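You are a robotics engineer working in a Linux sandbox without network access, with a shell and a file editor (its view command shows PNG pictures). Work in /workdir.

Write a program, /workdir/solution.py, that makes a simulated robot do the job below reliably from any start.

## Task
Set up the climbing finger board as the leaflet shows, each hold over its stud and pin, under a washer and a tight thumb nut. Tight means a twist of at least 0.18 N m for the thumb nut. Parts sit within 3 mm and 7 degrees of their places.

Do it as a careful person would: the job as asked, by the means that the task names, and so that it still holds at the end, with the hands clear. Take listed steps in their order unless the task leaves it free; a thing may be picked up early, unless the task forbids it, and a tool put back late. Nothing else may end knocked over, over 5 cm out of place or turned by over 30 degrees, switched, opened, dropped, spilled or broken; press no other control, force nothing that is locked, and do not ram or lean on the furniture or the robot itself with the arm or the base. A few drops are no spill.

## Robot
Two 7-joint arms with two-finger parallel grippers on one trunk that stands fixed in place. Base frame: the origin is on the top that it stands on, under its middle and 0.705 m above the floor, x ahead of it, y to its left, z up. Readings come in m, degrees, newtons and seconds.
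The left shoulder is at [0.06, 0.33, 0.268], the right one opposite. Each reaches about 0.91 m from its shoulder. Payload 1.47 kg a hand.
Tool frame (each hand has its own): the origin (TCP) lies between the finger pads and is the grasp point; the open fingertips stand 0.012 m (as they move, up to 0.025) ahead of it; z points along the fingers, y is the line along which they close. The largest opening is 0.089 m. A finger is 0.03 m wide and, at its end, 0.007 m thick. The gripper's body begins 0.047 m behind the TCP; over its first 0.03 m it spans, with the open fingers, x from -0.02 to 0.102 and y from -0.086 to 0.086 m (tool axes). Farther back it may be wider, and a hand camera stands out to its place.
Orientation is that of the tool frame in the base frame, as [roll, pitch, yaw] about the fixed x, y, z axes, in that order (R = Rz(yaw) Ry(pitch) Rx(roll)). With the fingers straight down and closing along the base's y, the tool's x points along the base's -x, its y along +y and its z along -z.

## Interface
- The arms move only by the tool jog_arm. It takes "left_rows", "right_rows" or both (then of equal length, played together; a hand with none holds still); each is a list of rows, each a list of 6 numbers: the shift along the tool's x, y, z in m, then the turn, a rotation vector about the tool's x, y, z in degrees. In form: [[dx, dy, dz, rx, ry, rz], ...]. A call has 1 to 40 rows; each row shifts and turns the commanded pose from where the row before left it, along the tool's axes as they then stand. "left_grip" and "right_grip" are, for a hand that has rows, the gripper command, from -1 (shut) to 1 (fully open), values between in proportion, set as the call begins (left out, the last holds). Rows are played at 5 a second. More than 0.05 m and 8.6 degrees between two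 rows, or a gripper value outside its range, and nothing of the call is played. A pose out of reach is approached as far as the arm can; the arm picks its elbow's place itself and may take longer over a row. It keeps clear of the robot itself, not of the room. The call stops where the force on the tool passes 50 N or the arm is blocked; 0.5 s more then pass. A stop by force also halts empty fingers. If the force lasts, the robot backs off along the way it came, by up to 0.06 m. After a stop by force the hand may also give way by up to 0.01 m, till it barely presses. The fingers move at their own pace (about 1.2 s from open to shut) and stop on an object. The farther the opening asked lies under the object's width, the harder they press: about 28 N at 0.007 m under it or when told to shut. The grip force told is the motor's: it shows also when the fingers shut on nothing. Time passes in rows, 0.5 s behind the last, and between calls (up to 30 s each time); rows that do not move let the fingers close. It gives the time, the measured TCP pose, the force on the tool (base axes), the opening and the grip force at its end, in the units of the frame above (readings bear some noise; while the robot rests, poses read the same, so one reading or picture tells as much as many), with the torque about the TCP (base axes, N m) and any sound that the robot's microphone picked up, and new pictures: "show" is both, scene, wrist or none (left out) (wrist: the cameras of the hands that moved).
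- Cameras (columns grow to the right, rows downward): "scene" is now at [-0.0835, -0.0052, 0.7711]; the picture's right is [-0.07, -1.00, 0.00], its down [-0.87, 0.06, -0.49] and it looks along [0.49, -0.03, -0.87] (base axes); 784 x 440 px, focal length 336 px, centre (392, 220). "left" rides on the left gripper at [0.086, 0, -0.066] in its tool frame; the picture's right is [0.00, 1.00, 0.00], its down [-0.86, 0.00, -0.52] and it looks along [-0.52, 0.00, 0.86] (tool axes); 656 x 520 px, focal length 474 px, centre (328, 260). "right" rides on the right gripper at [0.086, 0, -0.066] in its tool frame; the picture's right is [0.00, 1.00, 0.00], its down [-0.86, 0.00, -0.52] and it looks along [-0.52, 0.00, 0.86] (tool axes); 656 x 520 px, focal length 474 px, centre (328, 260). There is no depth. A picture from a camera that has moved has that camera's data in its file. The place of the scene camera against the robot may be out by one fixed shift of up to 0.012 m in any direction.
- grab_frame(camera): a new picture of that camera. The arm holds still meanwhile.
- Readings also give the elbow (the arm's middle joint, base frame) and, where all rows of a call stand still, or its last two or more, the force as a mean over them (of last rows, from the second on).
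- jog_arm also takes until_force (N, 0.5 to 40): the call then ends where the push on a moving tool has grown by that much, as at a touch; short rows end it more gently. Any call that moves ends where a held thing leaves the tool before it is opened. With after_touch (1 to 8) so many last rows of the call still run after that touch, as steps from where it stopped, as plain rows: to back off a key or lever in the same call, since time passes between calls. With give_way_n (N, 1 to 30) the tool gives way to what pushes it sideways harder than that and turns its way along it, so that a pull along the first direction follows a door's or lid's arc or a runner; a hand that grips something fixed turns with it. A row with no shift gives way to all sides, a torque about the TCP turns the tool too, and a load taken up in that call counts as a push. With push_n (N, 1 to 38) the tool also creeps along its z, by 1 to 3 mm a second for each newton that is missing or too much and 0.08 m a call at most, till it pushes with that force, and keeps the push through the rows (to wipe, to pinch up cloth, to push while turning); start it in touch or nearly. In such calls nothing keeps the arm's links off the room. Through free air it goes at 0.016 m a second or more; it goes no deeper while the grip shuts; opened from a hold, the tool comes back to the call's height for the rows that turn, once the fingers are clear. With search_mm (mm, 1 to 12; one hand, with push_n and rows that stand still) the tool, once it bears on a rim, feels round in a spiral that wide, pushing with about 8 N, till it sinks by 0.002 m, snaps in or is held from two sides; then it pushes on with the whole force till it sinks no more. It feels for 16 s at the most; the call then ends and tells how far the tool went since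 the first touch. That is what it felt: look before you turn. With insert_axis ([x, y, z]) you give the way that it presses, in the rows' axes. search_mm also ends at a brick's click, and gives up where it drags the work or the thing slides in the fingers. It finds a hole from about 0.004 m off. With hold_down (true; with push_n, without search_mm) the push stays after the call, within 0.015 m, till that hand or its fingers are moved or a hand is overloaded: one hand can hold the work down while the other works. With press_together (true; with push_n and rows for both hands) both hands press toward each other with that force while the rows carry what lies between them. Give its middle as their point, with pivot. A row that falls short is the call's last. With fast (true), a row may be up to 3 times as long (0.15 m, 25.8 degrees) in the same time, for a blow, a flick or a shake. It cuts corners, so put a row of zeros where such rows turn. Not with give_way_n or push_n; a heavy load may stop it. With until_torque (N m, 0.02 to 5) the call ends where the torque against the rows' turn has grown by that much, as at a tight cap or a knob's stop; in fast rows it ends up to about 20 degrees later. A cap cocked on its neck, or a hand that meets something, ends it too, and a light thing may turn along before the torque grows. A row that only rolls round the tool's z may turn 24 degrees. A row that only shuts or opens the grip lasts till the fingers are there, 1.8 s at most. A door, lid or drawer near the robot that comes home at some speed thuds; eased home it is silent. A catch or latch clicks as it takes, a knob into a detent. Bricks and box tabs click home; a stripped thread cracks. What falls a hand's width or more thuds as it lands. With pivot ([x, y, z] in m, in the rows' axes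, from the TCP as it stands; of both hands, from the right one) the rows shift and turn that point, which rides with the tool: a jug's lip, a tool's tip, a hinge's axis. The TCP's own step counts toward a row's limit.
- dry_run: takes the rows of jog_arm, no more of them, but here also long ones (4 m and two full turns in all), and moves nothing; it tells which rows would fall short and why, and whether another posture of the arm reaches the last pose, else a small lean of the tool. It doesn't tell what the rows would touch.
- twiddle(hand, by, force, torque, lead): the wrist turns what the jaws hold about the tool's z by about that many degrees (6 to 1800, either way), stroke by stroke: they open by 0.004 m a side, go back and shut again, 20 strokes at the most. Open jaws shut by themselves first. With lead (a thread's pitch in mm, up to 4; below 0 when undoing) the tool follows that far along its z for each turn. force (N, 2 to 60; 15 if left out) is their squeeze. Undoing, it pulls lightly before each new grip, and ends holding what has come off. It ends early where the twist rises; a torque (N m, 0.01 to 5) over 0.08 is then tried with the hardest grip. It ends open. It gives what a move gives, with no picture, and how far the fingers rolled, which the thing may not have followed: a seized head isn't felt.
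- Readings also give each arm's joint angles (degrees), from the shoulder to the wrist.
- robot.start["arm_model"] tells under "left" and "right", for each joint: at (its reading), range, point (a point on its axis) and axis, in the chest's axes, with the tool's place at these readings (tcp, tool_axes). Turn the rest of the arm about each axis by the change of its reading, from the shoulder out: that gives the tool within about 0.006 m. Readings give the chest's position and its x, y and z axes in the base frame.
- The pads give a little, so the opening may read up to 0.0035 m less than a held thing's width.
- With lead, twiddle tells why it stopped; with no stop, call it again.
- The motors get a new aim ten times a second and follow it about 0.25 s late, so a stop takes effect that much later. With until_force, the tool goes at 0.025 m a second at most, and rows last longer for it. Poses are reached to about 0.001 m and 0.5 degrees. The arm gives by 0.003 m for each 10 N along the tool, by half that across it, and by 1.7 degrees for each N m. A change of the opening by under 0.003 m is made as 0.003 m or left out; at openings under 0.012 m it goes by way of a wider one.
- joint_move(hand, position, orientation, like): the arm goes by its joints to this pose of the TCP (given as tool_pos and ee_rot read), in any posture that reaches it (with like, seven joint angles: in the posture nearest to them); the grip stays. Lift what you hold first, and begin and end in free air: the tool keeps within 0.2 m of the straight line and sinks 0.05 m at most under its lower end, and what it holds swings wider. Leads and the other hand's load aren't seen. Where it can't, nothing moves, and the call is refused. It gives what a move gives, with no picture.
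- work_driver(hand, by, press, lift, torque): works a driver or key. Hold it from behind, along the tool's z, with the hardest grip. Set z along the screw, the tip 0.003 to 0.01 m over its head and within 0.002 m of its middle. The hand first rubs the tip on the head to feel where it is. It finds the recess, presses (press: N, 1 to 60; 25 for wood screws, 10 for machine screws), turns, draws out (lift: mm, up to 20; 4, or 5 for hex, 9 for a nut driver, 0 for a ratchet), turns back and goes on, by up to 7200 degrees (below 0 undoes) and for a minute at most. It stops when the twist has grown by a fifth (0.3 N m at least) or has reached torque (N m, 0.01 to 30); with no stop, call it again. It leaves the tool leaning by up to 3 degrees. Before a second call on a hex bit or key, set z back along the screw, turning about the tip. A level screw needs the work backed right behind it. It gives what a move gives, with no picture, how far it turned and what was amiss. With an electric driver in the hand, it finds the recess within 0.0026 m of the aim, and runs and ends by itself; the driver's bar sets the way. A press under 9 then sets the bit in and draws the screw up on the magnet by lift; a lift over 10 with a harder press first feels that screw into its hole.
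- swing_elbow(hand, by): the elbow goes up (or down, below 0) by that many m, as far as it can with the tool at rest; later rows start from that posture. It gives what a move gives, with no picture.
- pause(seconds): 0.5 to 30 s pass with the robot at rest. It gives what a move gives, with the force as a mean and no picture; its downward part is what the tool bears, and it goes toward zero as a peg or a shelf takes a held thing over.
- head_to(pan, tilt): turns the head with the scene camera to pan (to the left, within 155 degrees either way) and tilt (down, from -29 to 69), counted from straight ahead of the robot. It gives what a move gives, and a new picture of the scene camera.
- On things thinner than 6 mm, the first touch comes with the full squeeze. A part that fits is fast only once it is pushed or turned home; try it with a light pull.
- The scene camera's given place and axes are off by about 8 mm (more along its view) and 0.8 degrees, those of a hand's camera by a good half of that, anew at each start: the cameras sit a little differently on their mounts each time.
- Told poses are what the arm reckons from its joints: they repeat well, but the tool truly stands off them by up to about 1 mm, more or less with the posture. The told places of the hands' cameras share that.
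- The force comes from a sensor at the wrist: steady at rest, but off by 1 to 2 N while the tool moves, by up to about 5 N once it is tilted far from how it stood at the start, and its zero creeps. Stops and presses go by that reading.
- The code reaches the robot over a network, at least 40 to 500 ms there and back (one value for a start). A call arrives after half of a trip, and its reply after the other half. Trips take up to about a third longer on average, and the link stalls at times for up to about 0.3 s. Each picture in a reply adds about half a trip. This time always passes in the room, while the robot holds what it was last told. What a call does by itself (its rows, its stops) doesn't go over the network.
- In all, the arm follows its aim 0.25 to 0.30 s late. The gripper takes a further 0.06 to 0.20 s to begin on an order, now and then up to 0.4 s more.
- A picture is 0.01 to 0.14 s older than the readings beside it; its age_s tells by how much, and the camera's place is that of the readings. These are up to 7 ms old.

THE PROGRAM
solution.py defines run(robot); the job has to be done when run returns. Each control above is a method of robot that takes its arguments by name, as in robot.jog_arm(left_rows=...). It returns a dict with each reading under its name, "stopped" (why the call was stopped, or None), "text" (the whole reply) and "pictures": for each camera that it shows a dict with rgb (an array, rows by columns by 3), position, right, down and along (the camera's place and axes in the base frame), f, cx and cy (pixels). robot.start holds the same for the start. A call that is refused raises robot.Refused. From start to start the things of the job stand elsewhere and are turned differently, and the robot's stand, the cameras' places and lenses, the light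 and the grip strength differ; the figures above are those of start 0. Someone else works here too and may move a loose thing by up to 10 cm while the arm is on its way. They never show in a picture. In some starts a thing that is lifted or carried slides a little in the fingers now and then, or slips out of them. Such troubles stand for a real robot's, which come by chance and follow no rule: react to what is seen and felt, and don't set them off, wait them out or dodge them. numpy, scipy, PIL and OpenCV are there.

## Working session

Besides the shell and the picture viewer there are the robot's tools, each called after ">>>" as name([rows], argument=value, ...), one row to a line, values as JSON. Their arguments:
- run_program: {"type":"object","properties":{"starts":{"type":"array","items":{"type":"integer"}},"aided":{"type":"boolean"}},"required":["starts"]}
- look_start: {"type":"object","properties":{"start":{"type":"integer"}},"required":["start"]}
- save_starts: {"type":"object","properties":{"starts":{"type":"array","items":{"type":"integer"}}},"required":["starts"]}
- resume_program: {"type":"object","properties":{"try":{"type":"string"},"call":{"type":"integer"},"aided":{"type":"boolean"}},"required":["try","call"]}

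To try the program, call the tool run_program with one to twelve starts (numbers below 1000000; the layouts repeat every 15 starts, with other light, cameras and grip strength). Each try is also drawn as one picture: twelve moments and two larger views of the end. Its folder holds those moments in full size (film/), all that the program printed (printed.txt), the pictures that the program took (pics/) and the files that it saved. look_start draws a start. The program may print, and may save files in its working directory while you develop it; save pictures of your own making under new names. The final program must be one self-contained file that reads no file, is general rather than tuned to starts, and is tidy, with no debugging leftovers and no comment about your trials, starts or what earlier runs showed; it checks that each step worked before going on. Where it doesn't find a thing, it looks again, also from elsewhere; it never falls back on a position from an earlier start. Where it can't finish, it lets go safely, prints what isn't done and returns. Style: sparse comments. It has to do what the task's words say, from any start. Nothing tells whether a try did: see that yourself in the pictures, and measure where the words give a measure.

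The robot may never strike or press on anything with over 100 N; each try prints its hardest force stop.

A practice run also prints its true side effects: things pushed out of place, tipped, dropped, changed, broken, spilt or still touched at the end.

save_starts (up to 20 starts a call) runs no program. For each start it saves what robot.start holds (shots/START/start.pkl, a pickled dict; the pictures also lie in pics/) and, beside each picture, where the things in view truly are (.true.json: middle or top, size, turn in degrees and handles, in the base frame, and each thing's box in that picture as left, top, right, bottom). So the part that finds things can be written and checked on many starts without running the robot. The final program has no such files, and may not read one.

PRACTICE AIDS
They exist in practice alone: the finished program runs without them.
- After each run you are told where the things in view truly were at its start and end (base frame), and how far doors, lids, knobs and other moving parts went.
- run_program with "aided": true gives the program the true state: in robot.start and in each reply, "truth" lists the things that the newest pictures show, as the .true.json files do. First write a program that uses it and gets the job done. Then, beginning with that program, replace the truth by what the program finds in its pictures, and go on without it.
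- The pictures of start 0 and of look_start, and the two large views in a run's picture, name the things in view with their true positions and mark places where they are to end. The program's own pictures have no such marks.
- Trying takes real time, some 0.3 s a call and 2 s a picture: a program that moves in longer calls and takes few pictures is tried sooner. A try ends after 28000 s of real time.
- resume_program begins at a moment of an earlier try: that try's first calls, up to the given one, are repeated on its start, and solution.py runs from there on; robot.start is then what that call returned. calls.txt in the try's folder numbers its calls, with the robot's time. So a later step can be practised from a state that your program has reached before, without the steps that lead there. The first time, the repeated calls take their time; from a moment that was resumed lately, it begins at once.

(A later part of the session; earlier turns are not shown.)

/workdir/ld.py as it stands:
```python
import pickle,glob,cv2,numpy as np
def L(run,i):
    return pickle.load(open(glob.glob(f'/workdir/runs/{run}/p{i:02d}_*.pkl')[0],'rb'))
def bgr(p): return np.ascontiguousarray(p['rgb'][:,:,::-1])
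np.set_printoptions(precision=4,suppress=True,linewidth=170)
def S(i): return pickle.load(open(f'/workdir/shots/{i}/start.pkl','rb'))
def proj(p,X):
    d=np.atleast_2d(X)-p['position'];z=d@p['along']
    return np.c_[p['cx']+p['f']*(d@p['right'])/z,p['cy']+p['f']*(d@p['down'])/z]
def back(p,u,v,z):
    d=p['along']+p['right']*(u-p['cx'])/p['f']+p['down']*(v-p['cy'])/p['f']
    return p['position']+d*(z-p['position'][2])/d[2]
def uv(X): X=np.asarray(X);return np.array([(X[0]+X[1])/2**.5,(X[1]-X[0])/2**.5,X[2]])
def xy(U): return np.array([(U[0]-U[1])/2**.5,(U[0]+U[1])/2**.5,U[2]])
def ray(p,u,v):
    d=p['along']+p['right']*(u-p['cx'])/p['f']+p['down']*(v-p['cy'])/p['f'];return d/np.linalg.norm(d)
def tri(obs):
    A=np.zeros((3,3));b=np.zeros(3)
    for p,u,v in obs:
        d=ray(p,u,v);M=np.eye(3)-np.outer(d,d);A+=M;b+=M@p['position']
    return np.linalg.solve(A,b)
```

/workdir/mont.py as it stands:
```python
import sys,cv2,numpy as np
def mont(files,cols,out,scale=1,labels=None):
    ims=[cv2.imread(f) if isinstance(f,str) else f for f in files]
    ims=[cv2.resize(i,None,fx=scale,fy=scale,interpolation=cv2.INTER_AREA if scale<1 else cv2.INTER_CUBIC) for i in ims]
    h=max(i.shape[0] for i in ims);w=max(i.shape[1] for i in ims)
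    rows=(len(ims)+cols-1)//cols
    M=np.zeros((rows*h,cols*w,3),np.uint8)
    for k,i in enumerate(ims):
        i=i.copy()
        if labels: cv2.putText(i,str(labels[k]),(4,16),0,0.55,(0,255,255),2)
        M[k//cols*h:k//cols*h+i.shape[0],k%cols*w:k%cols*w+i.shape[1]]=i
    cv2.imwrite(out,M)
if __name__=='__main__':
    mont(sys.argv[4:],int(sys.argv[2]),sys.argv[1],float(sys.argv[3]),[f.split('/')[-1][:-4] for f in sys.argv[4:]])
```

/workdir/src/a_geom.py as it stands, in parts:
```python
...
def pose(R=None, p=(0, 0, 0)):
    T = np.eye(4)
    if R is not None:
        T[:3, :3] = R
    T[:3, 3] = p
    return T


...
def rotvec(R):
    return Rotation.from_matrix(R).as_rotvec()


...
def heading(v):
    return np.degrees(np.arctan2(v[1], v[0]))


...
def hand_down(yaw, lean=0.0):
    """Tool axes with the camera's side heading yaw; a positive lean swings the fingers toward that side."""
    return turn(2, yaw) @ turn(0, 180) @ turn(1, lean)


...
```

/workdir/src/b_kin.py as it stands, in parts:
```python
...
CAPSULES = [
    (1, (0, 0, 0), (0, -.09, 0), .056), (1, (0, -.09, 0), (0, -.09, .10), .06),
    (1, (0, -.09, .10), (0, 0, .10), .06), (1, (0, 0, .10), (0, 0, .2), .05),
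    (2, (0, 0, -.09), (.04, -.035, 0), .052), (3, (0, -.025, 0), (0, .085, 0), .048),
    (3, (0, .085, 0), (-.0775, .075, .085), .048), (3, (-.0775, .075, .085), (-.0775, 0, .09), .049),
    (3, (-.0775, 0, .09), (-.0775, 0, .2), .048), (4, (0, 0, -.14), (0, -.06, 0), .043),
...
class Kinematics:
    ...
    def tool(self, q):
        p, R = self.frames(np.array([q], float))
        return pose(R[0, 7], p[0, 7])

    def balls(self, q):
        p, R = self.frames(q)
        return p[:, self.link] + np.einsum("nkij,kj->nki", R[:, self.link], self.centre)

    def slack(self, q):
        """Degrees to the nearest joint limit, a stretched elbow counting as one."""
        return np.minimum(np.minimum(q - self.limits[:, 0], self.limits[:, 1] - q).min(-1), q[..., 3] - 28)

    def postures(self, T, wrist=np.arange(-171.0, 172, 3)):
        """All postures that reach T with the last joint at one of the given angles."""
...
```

```bash
cd /workdir; cat > t.py <<'E'
exec(open('src/a_geom.py').read()+open('src/b_kin.py').read())
from ld import *
s=S(0);KL=Kinematics('left',s);KR=Kinematics('right',s)
def leaf(B):
    u=(B[...,0]+B[...,1])/2**.5;v=(B[...,1]-B[...,0])/2**.5;z=B[...,2]
    P=np.stack([v,z],-1);a=np.array([-.075,0]);b=np.array([.073,.265]);c=np.array([.118,0])
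    def seg(a,b):
        t=np.clip((P-a)@(b-a)/((b-a)@(b-a)),0,1);return np.linalg.norm(P-a-t[...,None]*(b-a),axis=-1)
    d=np.minimum(seg(a,b),seg(b,c))
    return np.hypot(d,np.maximum(np.abs(u-.357)-.213,0))
for p in [(.806,.272),(.878,.268),(.859,.284),(.829,.221),(.798,.168)]:
  for sl in (2,8,15):
    out=[]
    for lean in (20,30,40,50):
        best=(-1,None)
        az=heading(np.array(p)-[.06,.33])
        for yaw in az+np.arange(-40,41,10):
            R=hand_down(yaw,lean)
            Q=KL.postures(pose(R,np.array((*p,.010))-R[:,2]*.016),np.arange(-171.,171,.7))
            Q=Q[KL.slack(Q)>sl]
            if len(Q):
                B=KL.balls(Q);cc=(leaf(B)-KL.radius);c=cc.min(1);low=(B[:,KL.link<6,2]-KL.radius[KL.link<6]).min(1);c=np.where(low>.06,c,-1);i=c.argmax()
                if c[i]>best[0]:best=(c[i],Q[i],yaw-az,cc[i].argmin())
        if best[1] is not None: out.append(f'{lean},{best[2]:.0f}:{best[0]*1000:.0f}#{best[3]}{best[1].round().astype(int).tolist()}')
    print(p,sl,' '.join(out))
print(np.c_[np.arange(len(KL.link)),KL.link,KL.centre,KL.radius][8:20])
E
python3 t.py
```

```text
(0.806, 0.272) 2 20,-10:30#11[167, -60, -155, 71, -28, 34, 3] 30,-10:38#26[161, -58, -153, 82, -40, 18, 12] 40,-20:39#11[162, -57, -154, 91, -2, 1, -33] 50,10:38#11[162, -57, -153, 84, -123, 20, 109]
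(0.806, 0.272) 8 20,-10:30#11[167, -60, -155, 71, -28, 34, 3] 30,-10:38#26[161, -58, -153, 82, -40, 18, 12] 40,-20:39#11[162, -57, -154, 91, -2, 1, -33] 50,10:38#11[162, -57, -153, 84, -123, 20, 109]
(0.806, 0.272) 15 20,10:7#11[-160, -59, 158, 72, 24, 34, -1] 30,-20:34#26[160, -59, -151, 82, -27, 18, -11] 40,-10:38#27[160, -59, -157, 86, -60, 2, 31] 50,-40:34#26[159, -59, -152, 82, 55, 20, -106]
(0.878, 0.268) 2 30,-10:-4#11[-173, -71, 172, 51, 22, 30, -24] 40,10:1#11[-171, -67, 173, 65, -14, 10, 27] 50,20:1#11[-172, -67, 173, 62, -71, 12, 89]
(0.878, 0.268) 8 30,0:-9#11[-167, -71, 163, 52, 26, 29, -12] 40,10:-3#11[-166, -67, 167, 66, 3, 9, 15] 50,20:-4#11[-167, -68, 163, 64, -58, 7, 84]
(0.878, 0.268) 15 30,10:-18#11[-160, -75, 149, 50, 34, 32, -1] 40,10:-10#11[-160, -70, 158, 64, 28, 11, -1] 50,20:-10#11[-160, -70, 153, 67, -36, 2, 71]
(0.859, 0.284) 2 20,0:-8#11[-173, -73, 170, 41, 13, 46, -4] 30,-10:11#24[173, -65, -164, 63, -14, 24, -7] 40,-10:21#24[171, -63, -165, 74, -11, 5, -9] 50,10:18#11[172, -64, -167, 67, -101, 11, 96]
(0.859, 0.284) 8 20,10:-15#11[-167, -76, 155, 39, 25, 48, 4] 30,0:1#11[-167, -65, 165, 63, 26, 24, -14] 40,-10:9#26[167, -65, -160, 73, -28, 6, 3] 50,20:2#11[-166, -64, 161, 70, -69, 6, 96]
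(0.859, 0.284) 15 30,10:-7#11[-160, -68, 154, 62, 31, 26, -2] 40,20:-2#11[-160, -65, 157, 72, -2, 10, 35] 50,30:-4#11[-160, -66, 156, 69, -52, 14, 92]
(0.829, 0.221) 2 20,0:4#11[-168, -64, 173, 59, 9, 37, -4] 30,-10:23#24[171, -62, -157, 73, -28, 20, 3] 40,-20:26#11[169, -61, -156, 81, 3, 5, -37] 50,-30:25#24[170, -61, -156, 76, 63, 12, -102]
(0.829, 0.221) 8 20,0:1#11[-165, -64, 167, 59, 17, 38, -8] 30,0:7#11[-162, -60, 167, 74, 26, 19, -16] 40,-20:20#26[167, -62, -154, 81, -6, 5, -30] 50,10:14#24[167, -62, -152, 76, -116, 19, 100]
(0.829, 0.221) 15 20,10:-4#11[-160, -66, 159, 58, 21, 40, 3] 30,0:3#11[-157, -61, 160, 73, 38, 21, -23] 40,20:6#11[-157, -60, 160, 81, -17, 6, 47] 50,-20:6#11[-158, -60, 159, 76, 107, 26, -106]
(0.798, 0.168) 2 20,-10:18#24[173, -63, -150, 68, -33, 37, 5] 30,-10:28#11[169, -60, -151, 80, -41, 19, 12] 40,-20:30#11[168, -59, -152, 88, -15, 2, -23] 50,10:29#11[169, -59, -150, 82, -122, 21, 105]
(0.798, 0.168) 8 20,-10:7#11[-160, -59, 167, 68, 24, 35, -25] 30,-10:19#24[167, -61, -148, 79, -46, 21, 14] 40,-20:28#26[167, -59, -152, 88, -17, 2, -21] 50,10:23#24[167, -60, -148, 83, -123, 22, 104]
(0.798, 0.168) 15 20,0:4#11[-154, -60, 160, 69, 27, 35, -14] 30,-10:8#11[-152, -57, 160, 78, 52, 23, -46] 40,20:11#11[-152, -56, 160, 87, -28, 3, 56] 50,-20:10#11[-153, -56, 159, 83, 112, 26, -112]
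[[ 8.      1.      0.     -0.09    0.1     0.06  ]
 [ 9.      1.      0.     -0.06    0.1     0.06  ]
 [10.      1.      0.     -0.03    0.1     0.06  ]
 [11.      1.      0.      0.      0.1     0.06  ]
 [12.      1.      0.      0.      0.1     0.05  ]
 [13.      1.      0.      0.      0.1333  0.05  ]
 [14.      1.      0.      0.      0.1667  0.05  ]
 [15.      1.      0.      0.      0.2     0.05  ]
 [16.      2.      0.      0.     -0.09    0.052 ]
 [17.      2.      0.0133 -0.0117 -0.06    0.052 ]
 [18.      2.      0.0267 -0.0233 -0.03    0.052 ]
 [19.      2.      0.04   -0.035   0.      0.052 ]]
```

```bash
cd /workdir; python3 -c "
from ld import *
from mont import mont
for s in (5,9,12):
  for i in range(5):
    print(s,i,[(t['centre'],t['yaw'],t['tilt']) for t in L(f'004_start{s}',i)['truth'] if 'leaf' in t['name']])
import glob
a=sorted(glob.glob('runs/004_start12/film/*'));b=sorted(glob.glob('runs/004_start9/film/*'))
print(cv2.imread(a[0]).shape)
mont([cv2.imread(a[0])[40:300,60:450],cv2.imread(a[-1])[40:300,60:450],cv2.imread(b[0])[120:380,60:450],cv2.imread(b[-1])[120:380,60:450]],2,'v/a.png',2)
"
```

```text
5 0 []
5 1 []
5 2 []
5 3 []
5 4 []
9 0 [([0.239, 0.27, 0.133], 45.0, 0)]
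9 1 [([0.239, 0.27, 0.133], 45.0, 0)]
9 2 [([0.239, 0.27, 0.133], 45.0, 0)]
9 3 [([0.239, 0.27, 0.133], 45.0, 0)]
9 4 []
12 0 [([0.239, 0.27, 0.133], 45.0, 0)]
12 1 [([0.239, 0.27, 0.133], 45.0, 0)]
12 2 [([0.239, 0.27, 0.133], 45.0, 0)]
12 3 [([0.239, 0.27, 0.133], 45.0, 0)]
12 4 []
(400, 640, 3)
```

View /workdir/v/a.png

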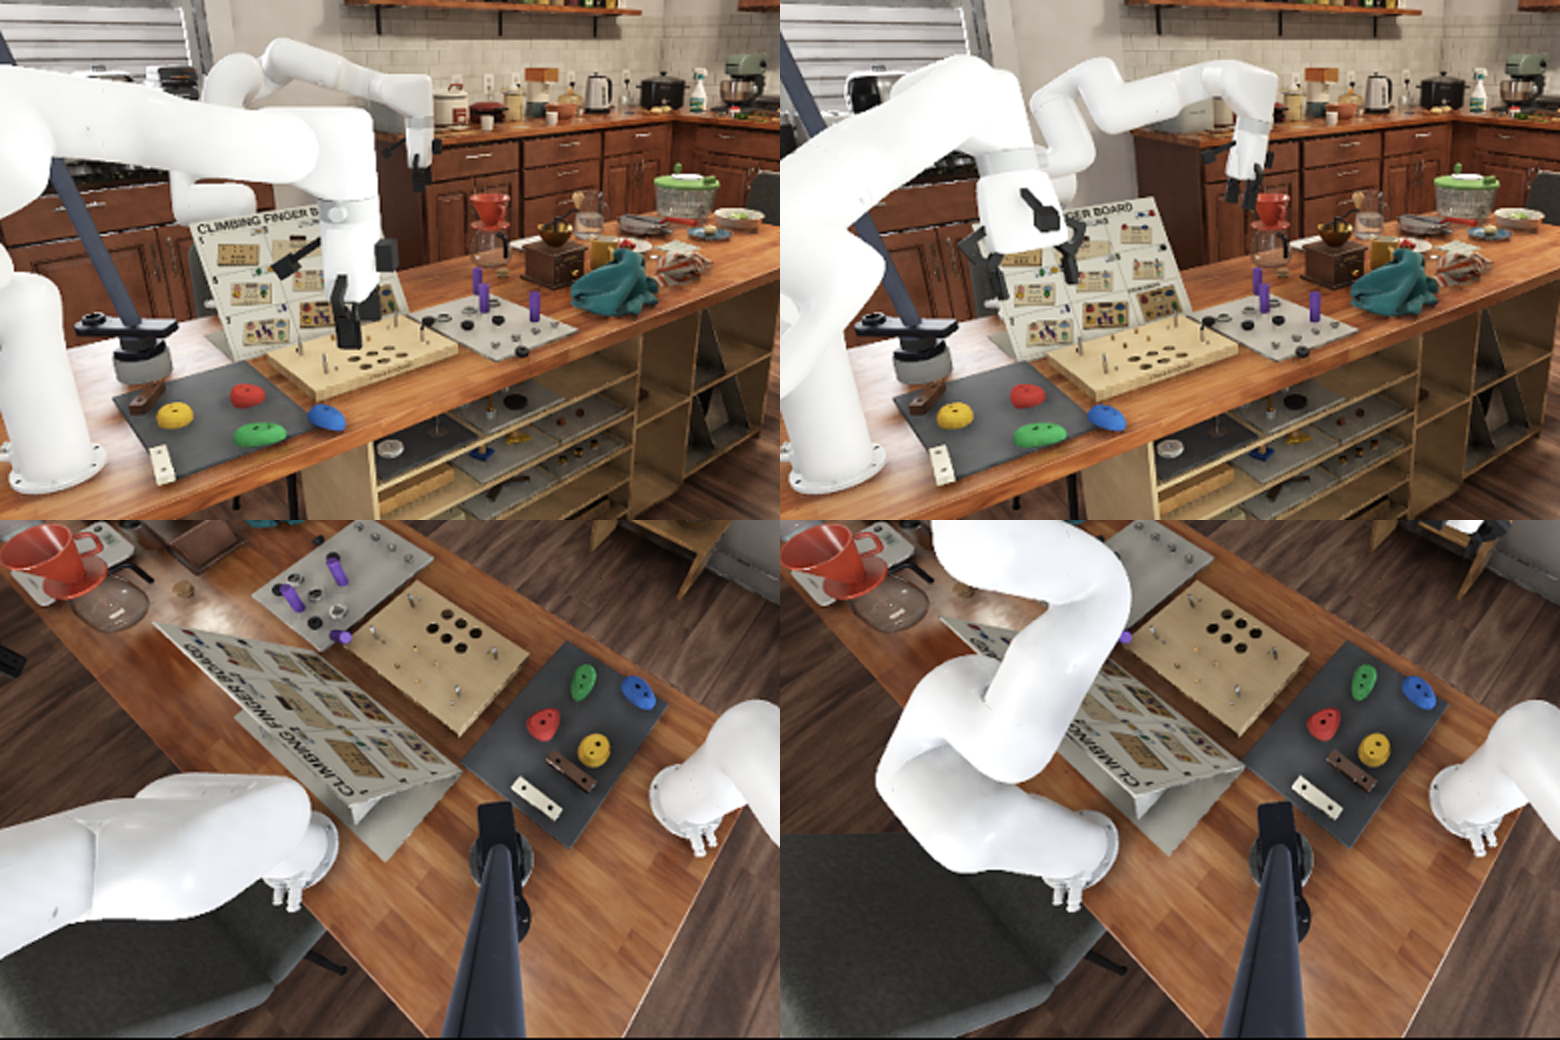

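```bash
cd /workdir; cat > solution.py <<'E'
exec(open('/workdir/src/a_geom.py').read()+open('/workdir/src/b_kin.py').read())
np.set_printoptions(precision=2,suppress=True,linewidth=160)
def run(robot):
    K=Kinematics('left',robot.start)
    log=open('log.txt','w')
    def jm(q,show=False):
        T=K.tool(q)
        try:
            r=robot.joint_move(hand='left',position=T[:3,3].tolist(),orientation=Rotation.from_matrix(T[:3,:3]).as_euler('xyz',degrees=True).tolist(),like=list(map(float,q)))
        except robot.Refused as e:
            print('refused',q,e);return True
        hit='leant' in r['text'] or r['stopped']
        s=f"{q} {np.array(r['left_joint angles'])-q} {(np.array(r['left_tool_pos'])-T[:3,3])*1000} {r['time_s']} {[l for l in r['text'].splitlines() if 'leant' in l or 'stopped' in l]}"
        print(s,file=log)
        if show or hit:print(s)
        return hit
    jm([100,-35,-90,80,-20,70,-80],1)
    jm([140,-40,-140,60,0,50,0],1)
    for j1 in (160,167,173):
        jm([j1,-50,-165,40,0,30,0],1)
        for j2 in np.arange(-58,-80,-1):
            if jm([j1,j2,-165,40,0,30,0]):break
    jm([173,-50,-165,40,0,30,0])
E
```

```text
(no output)
```

>>> run_program(starts=[0])

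```text
start 0: the program ran to its end; ended at 54 s after 40 calls; force stops 0; side effects: none; picture: runs/006_start0/film.png
truly, at the start (base frame, m): red climbing hold middle [0.221, -0.08, 0.02], turned 178.0 degrees; thick washer middle [0.683, 0.148, 0.018], turned 45.0 degrees; blue climbing hold middle [0.184, -0.289, 0.02], turned 22.0 degrees; thick washer middle [0.724, 0.19, 0.018], turned 45.0 degrees; yellow climbing hold middle [0.138, -0.207, 0.02], turned 46.0 degrees; thick washer middle [0.765, 0.231, 0.018], turned 45.0 degrees; green climbing hold middle [0.275, -0.221, 0.02], turned -40.0 degrees; thick washer middle [0.806, 0.272, 0.018], turned 45.0 degrees; dark finger rung middle [0.096, -0.132, 0.019], turned 45.0 degrees; pale finger rung middle [0.062, -0.091, 0.016], turned 46.0 degrees; climbing peg middle [0.562, 0.38, 0.044], turned -5.0 degrees; climbing peg middle [0.438, 0.293, 0.013], turned -47.0 degrees; climbing peg middle [0.588, 0.21, 0.044], turned 156.0 degrees; thumb nut middle [0.626, 0.443, 0.017], turned -30.0 degrees; thumb nut middle [0.581, 0.479, 0.01], turned -57.0 degrees; thumb nut middle [0.859, 0.284, 0.011], turned -118.0 degrees
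truly, at the end (base frame, m): red climbing hold middle [0.221, -0.08, 0.02], turned 178.0 degrees; thick washer middle [0.683, 0.148, 0.018], turned 45.0 degrees; blue climbing hold middle [0.184, -0.289, 0.02], turned 22.0 degrees; thick washer middle [0.724, 0.19, 0.018], turned 45.0 degrees; yellow climbing hold middle [0.138, -0.207, 0.02], turned 46.0 degrees; thick washer middle [0.765, 0.231, 0.018], turned 45.0 degrees; green climbing hold middle [0.275, -0.221, 0.02], turned -40.0 degrees; thick washer middle [0.806, 0.272, 0.018], turned 45.0 degrees; dark finger rung middle [0.096, -0.132, 0.019], turned 45.0 degrees; pale finger rung middle [0.062, -0.091, 0.016], turned 46.0 degrees; climbing peg middle [0.562, 0.38, 0.044], turned -5.0 degrees; climbing peg middle [0.438, 0.293, 0.013], turned -47.0 degrees; climbing peg middle [0.588, 0.21, 0.044], turned 156.0 degrees; thumb nut middle [0.626, 0.443, 0.017], turned -30.0 degrees; thumb nut middle [0.581, 0.479, 0.01], turned -57.0 degrees; thumb nut middle [0.859, 0.284, 0.011], turned -118.0 degrees
[100, -35, -90, 80, -20, 70, -80] [ 0.3 -1.   0.7 -0.4 -1.4  0.5  0.6] [0.36 0.94 0.2 ] 2.0 []
[140, -40, -140, 60, 0, 50, 0] [-2.3 -1.4  4.7 -0.2 -4.6  0.3  2.2] [-0.14  0.06 -0.35] 4.6 []
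[160, -50, -165, 40, 0, 30, 0] [-2.2 -0.5  5.3  0.1 -6.5  0.   2.8] [-0.12  0.95 -0.83] 6.8 []
[160, np.int64(-71), -165, 40, 0, 30, 0] [-0.6  0.   1.5  0.  -2.2 -0.1  0.7] [ 0.72 -0.34  3.83] 21.9 ['the left upper arm leant on something, up to 20 N']
[167, -50, -165, 40, 0, 30, 0] [-2.2  0.   5.3  0.1 -6.3 -0.1  2.7] [-1.46  0.42  7.57] 23.2 ['the left upper arm leant on something, up to 20 N']
[167, np.int64(-68), -165, 40, 0, 30, 0] [-2.  -0.3  5.1  0.2 -7.   0.   2.6] [0.25 0.66 2.79] 38.1 ['the left forearm leant on something, up to 15 N']
[173, -50, -165, 40, 0, 30, 0] [-2.5 -0.3  5.7  0.9 -6.2 -0.4  2.1] [-0.1   1.01 -3.03] 40.2 ['the left forearm leant on something, up to 10 N']
[173, np.int64(-66), -165, 40, 0, 30, 0] [-2.3 -0.6  5.9 -0.2 -8.   0.3  3.1] [0.04 1.88 2.22] 52.8 ['the left forearm leant on something, up to 6 N']
[173, -50, -165, 40, 0, 30, 0] [-2.5 -0.8  6.7 -0.9 -8.2  0.8  3.2] [-0.7   0.41  4.87] 54.0 ['the left forearm leant on something, up to 6 N']
```

```bash
cd /workdir; cat > t.py <<'E'
exec(open('src/a_geom.py').read()+open('src/b_kin.py').read())
from ld import *
s=S(0);KL=Kinematics('left',s)
def leaf(B):
    u=(B[...,0]+B[...,1])/2**.5;v=(B[...,1]-B[...,0])/2**.5;z=B[...,2]
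    P=np.stack([v,z],-1);a=np.array([-.075,0]);b=np.array([.073,.265]);c=np.array([.118,0])
    def seg(a,b):
        t=np.clip((P-a)@(b-a)/((b-a)@(b-a)),0,1);return np.linalg.norm(P-a-t[...,None]*(b-a),axis=-1)
    d=np.minimum(seg(a,b),seg(b,c))
    return np.hypot(d,np.maximum(np.abs(u-.357)-.213,0))
for q in [[159.4,-71,-163.5,40,0,30,0],[165,-68.3,-160,40,-7,30,0],[170.7,-66.6,-159,40,-8,30,0],[-135.3,-56.2,85.5,76.2,58.2,115,175],[-135.8,-57,85.2,76.2,58.2,115,175],[-136.5,-58.8,83,75,58.2,115,175]]:
    B=KL.balls(np.array([q]))[0];c=leaf(B)-KL.radius
    print(q[:3],[(int(KL.link[i]),KL.centre[i].round(3).tolist(),round(c[i]*1000)) for i in np.argsort(c)[:4]])
    for k in (1,2,3):
        i=np.where(KL.link==k,c,1).argmin();print('    ',k,KL.centre[i],round(c[i]*1000),end='')
    print()
E
python3 t.py; grep -n -B3 -m3 leant runs/006_start0/log.txt | cut -c1-150
```

```text
[159.4, -71, -163.5] [(3, [0.0, 0.03, 0.0], -4), (3, [0.0, 0.058, 0.0], -1), (3, [0.0, 0.003, 0.0], 4), (3, [0.0, 0.085, 0.0], 13)]
     1 [0.  0.  0.1] 27     2 [ 0.0133 -0.0117 -0.06  ] 19     3 [0.   0.03 0.  ] -4
[165, -68.3, -160] [(3, [0.0, 0.085, 0.0], -4), (3, [0.0, 0.085, 0.0], -4), (3, [0.0, 0.058, 0.0], -1), (3, [-0.019, 0.082, 0.021], 7)]
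     1 [0.  0.  0.1] 22     2 [ 0.0133 -0.0117 -0.06  ] 29     3 [0.    0.085 0.   ] -4
[170.7, -66.6, -159] [(3, [0.0, 0.085, 0.0], -1), (3, [0.0, 0.085, 0.0], -1), (3, [0.0, 0.058, 0.0], 14), (3, [-0.019, 0.082, 0.021], 17)]
     1 [0.  0.  0.1] 17     2 [ 0.    0.   -0.09] 32     3 [0.    0.085 0.   ] -1
[-135.3, -56.2, 85.5] [(1, [0.0, 0.0, 0.1], 8), (1, [0.0, -0.03, 0.1], 8), (1, [0.0, -0.06, 0.1], 8), (1, [0.0, -0.09, 0.1], 8)]
     1 [0.  0.  0.1] 8     2 [ 0.    0.   -0.09] 75     3 [ 0.    -0.025  0.   ] 154
[-135.8, -57, 85.2] [(1, [0.0, 0.0, 0.1], 7), (1, [0.0, -0.03, 0.1], 7), (1, [0.0, -0.06, 0.1], 7), (1, [0.0, -0.09, 0.1], 7)]
     1 [0.  0.  0.1] 7     2 [ 0.    0.   -0.09] 73     3 [ 0.    -0.025  0.   ] 153
[-136.5, -58.8, 83] [(1, [0.0, 0.0, 0.1], 4), (1, [0.0, -0.03, 0.1], 4), (1, [0.0, -0.06, 0.1], 4), (1, [0.0, -0.09, 0.1], 5)]
     1 [0.  0.  0.1] 4     2 [ 0.    0.   -0.09] 70     3 [ 0.    -0.025  0.   ] 150
14-[160, np.int64(-68), -165, 40, 0, 30, 0] [-2.2 -0.8  5.8 -0.3 -7.7  0.2  2.8] [ 0.17  0.45 -0.01] 18.8 []
15-[160, np.int64(-69), -165, 40, 0, 30, 0] [-0.7  0.2  1.3  0.9 -1.3 -0.8  0.1] [-0.12  0.43  0.43] 19.8 []
16-[160, np.int64(-70), -165, 40, 0, 30, 0] [-0.6  0.   1.3  0.4 -1.8 -0.3  0.5] [0.03 0.7  0.25] 20.9 []
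17:[160, np.int64(-71), -165, 40, 0, 30, 0] [-0.6  0.   1.5  0.  -2.2 -0.1  0.7] [ 0.72 -0.34  3.83] 21.9 ['the left upper arm leant on something, up 
18:[167, -50, -165, 40, 0, 30, 0] [-2.2  0.   5.3  0.1 -6.3 -0.1  2.7] [-1.46  0.42  7.57] 23.2 ['the left upper arm leant on something, up to 20 N']
--
26-[167, np.int64(-65), -165, 40, 0, 30, 0] [-1.6 -0.4  4.2 -0.1 -6.1  0.3  2.4] [-0.21  0.36  0.2 ] 35.0 []
27-[167, np.int64(-66), -165, 40, 0, 30, 0] [-2.  -0.1  4.8  0.8 -6.3 -0.4  2.4] [-0.31  0.17  1.22] 36.0 []
28-[167, np.int64(-67), -165, 40, 0, 30, 0] [-2.  -0.4  5.1  0.2 -6.5  0.   2.5] [0.04 0.14 0.51] 37.1 []
29:[167, np.int64(-68), -165, 40, 0, 30, 0] [-2.  -0.3  5.1  0.2 -7.   0.   2.6] [0.25 0.66 2.79] 38.1 ['the left forearm leant on something, up to 15
```

```bash
cd /workdir; python3 - <<'E'
s=open('solution.py').read()
i=s.index('    jm([100')
s=s[:i]+'''    jm([60,-20,-40,90,0,70,-80])
    for j1 in (20,-10,-25,-35,-45,-55,-70,-100,-140):
        jm([j1,-5,30,40,0,30,0])
    jm([-150,-30,100,40,0,30,0])
    for j1 in (-150,-165,-172):
        jm([j1,-50,165,40,0,30,0])
        for j2 in np.arange(-56,-80,-1):
            if jm([j1,j2,165,40,0,30,0]):break
    jm([-172,-50,165,40,0,30,0])
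'''
open('solution.py','w').write(s)
E
```

```text
(no output)
```

>>> run_program(starts=[5])

```text
start 5: the program ran to its end; ended at 79 s after 47 calls; force stops 0; side effects: none; picture: runs/007_start5/film.png
truly, at the start (base frame, m): red climbing hold middle [0.243, -0.082, 0.02], turned 136.0 degrees; thick washer middle [0.683, 0.148, 0.018], turned 45.0 degrees; blue climbing hold middle [0.185, -0.277, 0.02], turned -38.0 degrees; thick washer middle [0.724, 0.19, 0.018], turned 45.0 degrees; yellow climbing hold middle [0.166, -0.187, 0.02], turned 45.0 degrees; thick washer middle [0.765, 0.231, 0.018], turned 45.0 degrees; green climbing hold middle [0.313, -0.28, 0.02], turned 105.0 degrees; dark finger rung middle [0.175, -0.069, 0.019], turned 45.0 degrees; pale finger rung middle [0.072, -0.116, 0.016], turned -126.0 degrees; climbing peg middle [0.71, 0.413, 0.044], turned -41.0 degrees; climbing peg middle [0.556, 0.357, 0.044], turned 27.0 degrees; climbing peg middle [0.635, 0.441, 0.044], turned 4.0 degrees; thumb nut middle [0.666, 0.331, 0.017], turned -85.0 degrees; thumb nut middle [0.632, 0.365, 0.017], turned 39.0 degrees; thumb nut middle [0.782, 0.361, 0.01], turned -132.0 degrees; thumb nut middle [0.878, 0.268, 0.008], turned -150.0 degrees
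truly, at the end (base frame, m): red climbing hold middle [0.244, -0.083, 0.02], turned 136.0 degrees; blue climbing hold middle [0.186, -0.278, 0.02], turned -38.0 degrees; thick washer middle [0.724, 0.189, 0.018], turned 45.0 degrees; yellow climbing hold middle [0.167, -0.188, 0.02], turned 45.0 degrees; thick washer middle [0.765, 0.23, 0.018], turned 45.0 degrees; green climbing hold middle [0.314, -0.281, 0.02], turned 105.0 degrees; dark finger rung middle [0.176, -0.07, 0.019], turned 45.0 degrees; pale finger rung middle [0.073, -0.116, 0.016], turned -127.0 degrees; climbing peg middle [0.71, 0.413, 0.044], turned -41.0 degrees; climbing peg middle [0.557, 0.357, 0.044], turned 27.0 degrees; climbing peg middle [0.635, 0.441, 0.044], turned 4.0 degrees; thumb nut middle [0.666, 0.331, 0.017], turned -85.0 degrees; thumb nut middle [0.632, 0.365, 0.017], turned 39.0 degrees; thumb nut middle [0.782, 0.361, 0.01], turned -132.0 degrees; thumb nut middle [0.878, 0.268, 0.008], turned -150.0 degrees
[-150, np.int64(-60), 165, 40, 0, 30, 0] [ 2.8 -0.8 -7.5 -0.1  9.5  0.3 -3.6] [-0.17 -0.12  0.41] 37.0 ['the left upper arm leant on something, up to 6 N']
[-165, -50, 165, 40, 0, 30, 0] [ 1.5 -0.4 -4.4 -0.5  5.8  0.6 -2.8] [-0.41  1.95  0.77] 38.6 ['the left upper arm leant on something, up to 5 N']
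[-165, np.int64(-68), 165, 40, 0, 30, 0] [ 1.7 -0.6 -4.7 -0.5  6.7  0.2 -2.6] [0.51 0.09 1.99] 55.9 ['the left upper arm leant on something, up to 26 N']
[-172, -50, 165, 40, 0, 30, 0] [ 1.6 -0.6 -4.7 -1.   5.6  0.6 -2.2] [-0.66  0.93  4.37] 57.5 ['the left upper arm leant on something, up to 25 N']
[-172, np.int64(-69), 165, 40, 0, 30, 0] [ 2.  -0.4 -5.3  0.3  7.8 -0.1 -3.4] [0.01 0.15 1.13] 77.2 ['the left upper arm leant on something, up to 14 N']
[-172, -50, 165, 40, 0, 30, 0] [ 1.8 -0.6 -5.  -0.8  6.1  0.7 -2.5] [-0.66  0.43  2.57] 78.9 ['the left upper arm leant on something, up to 10 N']
```

```bash
cd /workdir; python3 - <<'E'
s=open('src/b_kin.py').read()
s=s.replace('''    (1, (0, 0, 0), (0, -.09, 0), .056), (1, (0, -.09, 0), (0, -.09, .10), .06),
    (1, (0, -.09, .10), (0, 0, .10), .06), (1, (0, 0, .10), (0, 0, .2), .05),
''','''    (1, (0, 0, 0), (0, -.06, 0), .05), (1, (0, -.08, .07), (0, -.075, .10), .068),
    (1, (0, -.045, .10), (0, -.03, .10), .06), (1, (0, 0, .10), (0, 0, .2), .051),
''').replace("(3, (0, -.025, 0), (0, .085, 0), .048)","(3, (0, -.025, 0), (0, .085, 0), .047)").replace("(-.0775, .075, .085), .048)","(-.0775, .075, .085), .047)")
open('src/b_kin.py','w').write(s)
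s=open('t.py').read()
s=s[:s.index('for q in')]+'''
for q in [[159.4,-71,-163.5,40,0,30,0],[165,-68.3,-160,40,-7,30,0],[170.7,-66.6,-159,40,-8,30,0],[-135.3,-56.2,85.5,76.2,58.2,115,175],[-147.2,-60.8,157.5,40,9,30,0],[-163.3,-68.6,160.3,40,7,30,0],[-170,-69.4,159.7,40,8,30,0],[-45,-5,30,40,0,30,0]]:
    B=KL.balls(np.array([q]))[0];c=leaf(B)-KL.radius
    print(q[:3],[(int(KL.link[i]),KL.centre[i].round(3).tolist(),round(c[i]*1000)) for i in np.argsort(c)[:2]])
for p in [(.878,.268),(.859,.284),(.829,.221)]:
  for sg,sl in ((1,1),(1,4),(1,8),(-1,4),(-1,8)):
    out=[]
    for lean in (35,40,45):
        best=(-1,None)
        az=heading(np.array(p)-[.06,.33])
        for yaw in az+np.arange(-30,31,10):
            R=hand_down(yaw,lean)
            Q=KL.postures(pose(R,np.array((*p,.013))-R[:,2]*.02),np.arange(-171.,171,.5))
            Q=Q[(KL.slack(Q)>sl)&(Q[:,0]*sg>90)]
            if len(Q):
                B=KL.balls(Q);cc=(leaf(B)-KL.radius);c=cc.min(1);low=(B[:,KL.link<6,2]-KL.radius[KL.link<6]).min(1);c=np.where(low>.06,c,-1);i=c.argmax()
                if c[i]>best[0]:best=(c[i],Q[i],yaw-az,cc[i].argmin())
        if best[1] is not None: out.append(f'{lean},{best[2]:.0f}:{best[0]*1000:.0f}#{KL.link[best[3]]}{best[1].round().astype(int).tolist()}')
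    print(p,sl,' '.join(out))
'''
open('t.py','w').write(s)
E
python3 t.py
```

```text
[159.4, -71, -163.5] [(3, [0.0, 0.03, 0.0], -3), (3, [0.0, 0.058, 0.0], 0)]
[165, -68.3, -160] [(3, [0.0, 0.085, 0.0], -3), (3, [0.0, 0.085, 0.0], -3)]
[170.7, -66.6, -159] [(3, [0.0, 0.085, 0.0], 0), (3, [0.0, 0.085, 0.0], 0)]
[-135.3, -56.2, 85.5] [(1, [0.0, -0.075, 0.1], 0), (1, [0.0, -0.08, 0.07], 5)]
[-147.2, -60.8, 157.5] [(1, [0.0, -0.075, 0.1], 3), (1, [0.0, -0.03, 0.1], 5)]
[-163.3, -68.6, 160.3] [(1, [0.0, 0.0, 0.133], 1), (1, [0.0, 0.0, 0.1], 2)]
[-170, -69.4, 159.7] [(1, [0.0, 0.0, 0.133], 1), (1, [0.0, 0.0, 0.1], 5)]
[-45, -5, 30] [(1, [0.0, -0.06, 0.0], 8), (1, [0.0, -0.08, 0.07], 14)]
(0.878, 0.268) 1 35,-10:3#3[174, -67, -164, 61, -12, 19, -8] 40,-10:10#3[174, -66, -165, 67, -7, 9, -12] 45,0:12#3[174, -67, -170, 67, -50, 3, 38]
(0.878, 0.268) 4 35,-10:-9#3[171, -68, -160, 61, -21, 19, -4] 40,-10:-0#3[171, -67, -162, 67, -18, 10, -5] 45,-10:2#3[171, -67, -163, 71, -14, 1, -9]
(0.878, 0.268) 8 35,-10:-27#3[167, -70, -152, 60, -34, 21, 3] 40,-10:-15#3[167, -69, -156, 65, -33, 12, 4] 45,-10:-11#3[167, -69, -158, 69, -34, 3, 6]
(0.878, 0.268) 4 35,0:8#1[-169, -66, 171, 62, 19, 18, -11] 40,10:10#1[-170, -65, 171, 67, -9, 9, 24] 45,10:11#1[-171, -65, 170, 69, -29, 2, 43]
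(0.878, 0.268) 8 35,0:6#1[-167, -67, 167, 62, 26, 19, -15] 40,10:8#1[-166, -66, 167, 67, 3, 9, 16] 45,10:9#1[-167, -66, 166, 71, -11, 0, 29]
(0.859, 0.284) 1 35,-10:29#1[173, -62, -166, 71, -9, 14, -10] 40,-10:30#1[172, -62, -166, 76, -7, 5, -12] 45,-10:29#1[173, -62, -164, 79, 11, -4, -30]
(0.859, 0.284) 4 35,-10:24#3[171, -63, -164, 71, -15, 14, -6] 40,-10:29#3[171, -62, -165, 76, -11, 5, -10] 45,0:28#3[171, -63, -169, 72, -65, 2, 53]
(0.859, 0.284) 8 35,-10:12#3[167, -64, -158, 70, -27, 16, 2] 40,-10:17#3[167, -63, -160, 74, -26, 6, 2] 45,-10:16#3[167, -64, -162, 77, -29, -2, 4]
(0.859, 0.284) 4 35,10:17#1[-170, -62, 171, 71, -2, 14, 17] 40,10:19#1[-171, -61, 171, 75, -15, 5, 29] 45,10:18#1[-171, -61, 168, 76, -38, -1, 53]
(0.859, 0.284) 8 35,10:15#1[-167, -62, 167, 71, 7, 14, 11] 40,10:16#1[-167, -62, 167, 76, 1, 5, 16] 45,10:15#1[-167, -62, 165, 78, -17, -3, 36]
(0.829, 0.221) 1 35,-10:36#1[170, -59, -159, 79, -29, 11, 4] 40,-20:37#1[170, -59, -157, 82, 8, 6, -40] 45,-30:35#1[171, -59, -158, 78, 46, 13, -84]
(0.829, 0.221) 4 35,-10:36#1[170, -59, -159, 79, -29, 11, 4] 40,-20:37#1[170, -59, -157, 82, 8, 6, -40] 45,-30:35#1[171, -59, -158, 78, 46, 13, -84]
(0.829, 0.221) 8 35,-10:26#3[167, -61, -155, 78, -38, 13, 10] 40,-20:28#3[167, -60, -155, 82, -4, 5, -31] 45,-20:25#3[167, -60, -152, 84, 20, -1, -56]
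(0.829, 0.221) 4 35,10:22#1[-165, -57, 171, 80, -5, 9, 19] 40,10:24#1[-167, -57, 171, 83, -26, 2, 39] 45,10:23#1[-170, -58, 170, 78, -69, -1, 80]
(0.829, 0.221) 8 35,10:19#1[-161, -57, 167, 80, 7, 9, 10] 40,20:21#1[-163, -57, 167, 80, -37, 9, 60] 45,10:22#1[-167, -58, 167, 80, -62, -3, 75]
```

```bash
cd /workdir; cat > solution.py <<'E'
exec(open('/workdir/src/a_geom.py').read()+open('/workdir/src/b_kin.py').read())
np.set_printoptions(precision=1,suppress=True,linewidth=160)
def run(robot):
    K=Kinematics('right',robot.start)
    def meas(r): return pose(Rotation.from_euler('xyz',r['right_ee_rot'],degrees=True).as_matrix(),r['right_tool_pos'])
    C=pose(hand_down(0),(.45,-.15,.2))
    Q=K.postures(C);q=Q[np.abs(Q-[25,10,0,110,0,70,25]).sum(1).argmin()]
    r=robot.joint_move(hand='right',position=C[:3,3].tolist(),orientation=Rotation.from_matrix(C[:3,:3]).as_euler('xyz',degrees=True).tolist(),like=q.tolist())
    def show(n,r):
        M=meas(r);print(n,(M[:3,3]-C[:3,3])*1000,np.degrees(rotvec(M[:3,:3]@C[:3,:3].T)),r['time_s'],r['right_wrist_force'])
    show('jm',r)
    show('pause',robot.pause(seconds=0.5));show('pause',robot.pause(seconds=1))
    for d,z in [((.04,0,0),0),((0,0,0),0),((0,0,0),3),((0,.04,0),2),((0,0,.04),4),((.001,0,0),0),((.001,0,0),0),((.0005,0,0),0),((0,.0005,0),0),((0,-.0005,0),0),((0,.003,0),0),((0,0,.01),0),((0,0,.01),0),((0,0,-.01),0)]:
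        C=C@pose(None,d)
        show(f'{d} {z}',robot.jog_arm(right_rows=[[*d,0,0,0]]+[[0]*6]*z))
    g=robot.grab_frame(camera='right');print(list(g.keys()))
    print(robot.dry_run(right_rows=[[0,0,0.1,0,0,0],[-.4,-.2,0,0,0,0]]))
E
```

```text
(no output)
```

>>> run_program(starts=[11])

```text
start 11: the program ran to its end; ended at 22 s after 19 calls; force stops 0; side effects: none; picture: runs/008_start11/film.png
truly, at the start (base frame, m): red climbing hold middle [0.235, -0.106, 0.02], turned 103.0 degrees; thick washer middle [0.683, 0.148, 0.018], turned 45.0 degrees; blue climbing hold middle [0.268, -0.311, 0.02], turned 97.0 degrees; thick washer middle [0.724, 0.19, 0.018], turned 45.0 degrees; yellow climbing hold middle [0.166, -0.187, 0.02], turned 45.0 degrees; thick washer middle [0.765, 0.231, 0.018], turned 45.0 degrees; green climbing hold middle [0.357, -0.228, 0.02], turned 5.0 degrees; thick washer middle [0.806, 0.272, 0.018], turned 45.0 degrees; dark finger rung middle [0.126, -0.045, 0.019], turned 146.0 degrees; pale finger rung middle [0.074, -0.143, 0.016], turned -109.0 degrees; climbing peg middle [0.578, 0.455, 0.044], turned -28.0 degrees; climbing peg middle [0.632, 0.365, 0.044], turned -104.0 degrees; climbing peg middle [0.505, 0.281, 0.044], turned 4.0 degrees; thumb nut middle [0.682, 0.302, 0.017], turned 93.0 degrees; thumb nut middle [0.631, 0.156, 0.017], turned 128.0 degrees; thumb nut middle [0.711, 0.364, 0.017], turned -18.0 degrees
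truly, at the end (base frame, m): red climbing hold middle [0.235, -0.106, 0.02], turned 103.0 degrees; thick washer middle [0.683, 0.148, 0.018], turned 45.0 degrees; blue climbing hold middle [0.268, -0.311, 0.02], turned 97.0 degrees; thick washer middle [0.724, 0.19, 0.018], turned 45.0 degrees; yellow climbing hold middle [0.166, -0.187, 0.02], turned 45.0 degrees; thick washer middle [0.765, 0.231, 0.018], turned 45.0 degrees; green climbing hold middle [0.357, -0.228, 0.02], turned 5.0 degrees; thick washer middle [0.806, 0.272, 0.018], turned 45.0 degrees; dark finger rung middle [0.126, -0.045, 0.019], turned 146.0 degrees; pale finger rung middle [0.074, -0.143, 0.016], turned -109.0 degrees; climbing peg middle [0.578, 0.455, 0.044], turned -28.0 degrees; climbing peg middle [0.632, 0.365, 0.044], turned -104.0 degrees; climbing peg middle [0.505, 0.281, 0.044], turned 4.0 degrees; thumb nut middle [0.682, 0.302, 0.017], turned 93.0 degrees; thumb nut middle [0.631, 0.156, 0.017], turned 128.0 degrees; thumb nut middle [0.711, 0.364, 0.017], turned -18.0 degrees
jm [0.1 0.1 0.2] [-0.1 -0.   0.1] 4.3 [0.1, -0.1, -0.1]
pause [0.1 0.  0.1] [-0.1 -0.   0.2] 5.4 [0.0, 0.0, 0.0]
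pause [0.1 0.  0.1] [-0.1 -0.   0.2] 7.1 [0.1, 0.0, -0.3]
(0.04, 0, 0) 0 [ 0.4 -0.7  0.1] [-0.1  0.1  0.2] 8.0 [-0.3, 0.3, 0.1]
(0, 0, 0) 0 [-0.1 -0.7  0. ] [-0.1 -0.   0.2] 8.9 [-0.1, -0.2, 0.1]
(0, 0, 0) 3 [-0.1 -0.7 -0.1] [-0.1 -0.   0.2] 10.4 [-0.3, -0.2, 0.0]
(0, 0.04, 0) 2 [ 0.1  0.5 -0.2] [-0.1 -0.   0.2] 11.7 [0.2, 0.2, 0.1]
(0, 0, 0.04) 4 [-0.2  0.2  0.1] [-0.1 -0.   0.2] 13.4 [0.0, -0.2, 0.1]
(0.001, 0, 0) 0 [-0.1  0.   0.1] [-0.1 -0.   0.2] 14.3 [-0.3, -0.1, 0.1]
(0.001, 0, 0) 0 [ 0.  -0.1  0.1] [-0.1 -0.   0.2] 15.2 [-0.1, -0.2, -0.1]
(0.0005, 0, 0) 0 [ 0.2 -0.3  0. ] [-0.1 -0.   0.2] 16.1 [-0.1, -0.2, -0.1]
(0, 0.0005, 0) 0 [ 0.1  0.2 -0.1] [-0.1 -0.   0.2] 17.0 [-0.2, -0.3, -0.1]
(0, -0.0005, 0) 0 [ 0.1 -0.3 -0.1] [-0.1 -0.   0.2] 17.9 [-0.1, -0.2, -0.2]
(0, 0.003, 0) 0 [-0.4 -0.3 -0.3] [-0.1 -0.   0.2] 18.8 [0.0, -0.1, 0.1]
(0, 0, 0.01) 0 [0.2 0.  0.4] [-0.1 -0.   0.2] 19.8 [0.0, -0.1, 0.0]
(0, 0, 0.01) 0 [-0.5  0.1  0.2] [-0.1 -0.   0.2] 20.6 [0.2, -0.2, -0.4]
(0, 0, -0.01) 0 [-0.1 -0.2 -0.2] [-0.1 -0.1  0.2] 21.6 [-0.1, -0.3, -0.2]
['stopped', 'text', 'taken', 'pictures']
{'stopped': None, 'text': 'every row is in reach', 'every row is in reach': '', 'pictures': {}}
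```

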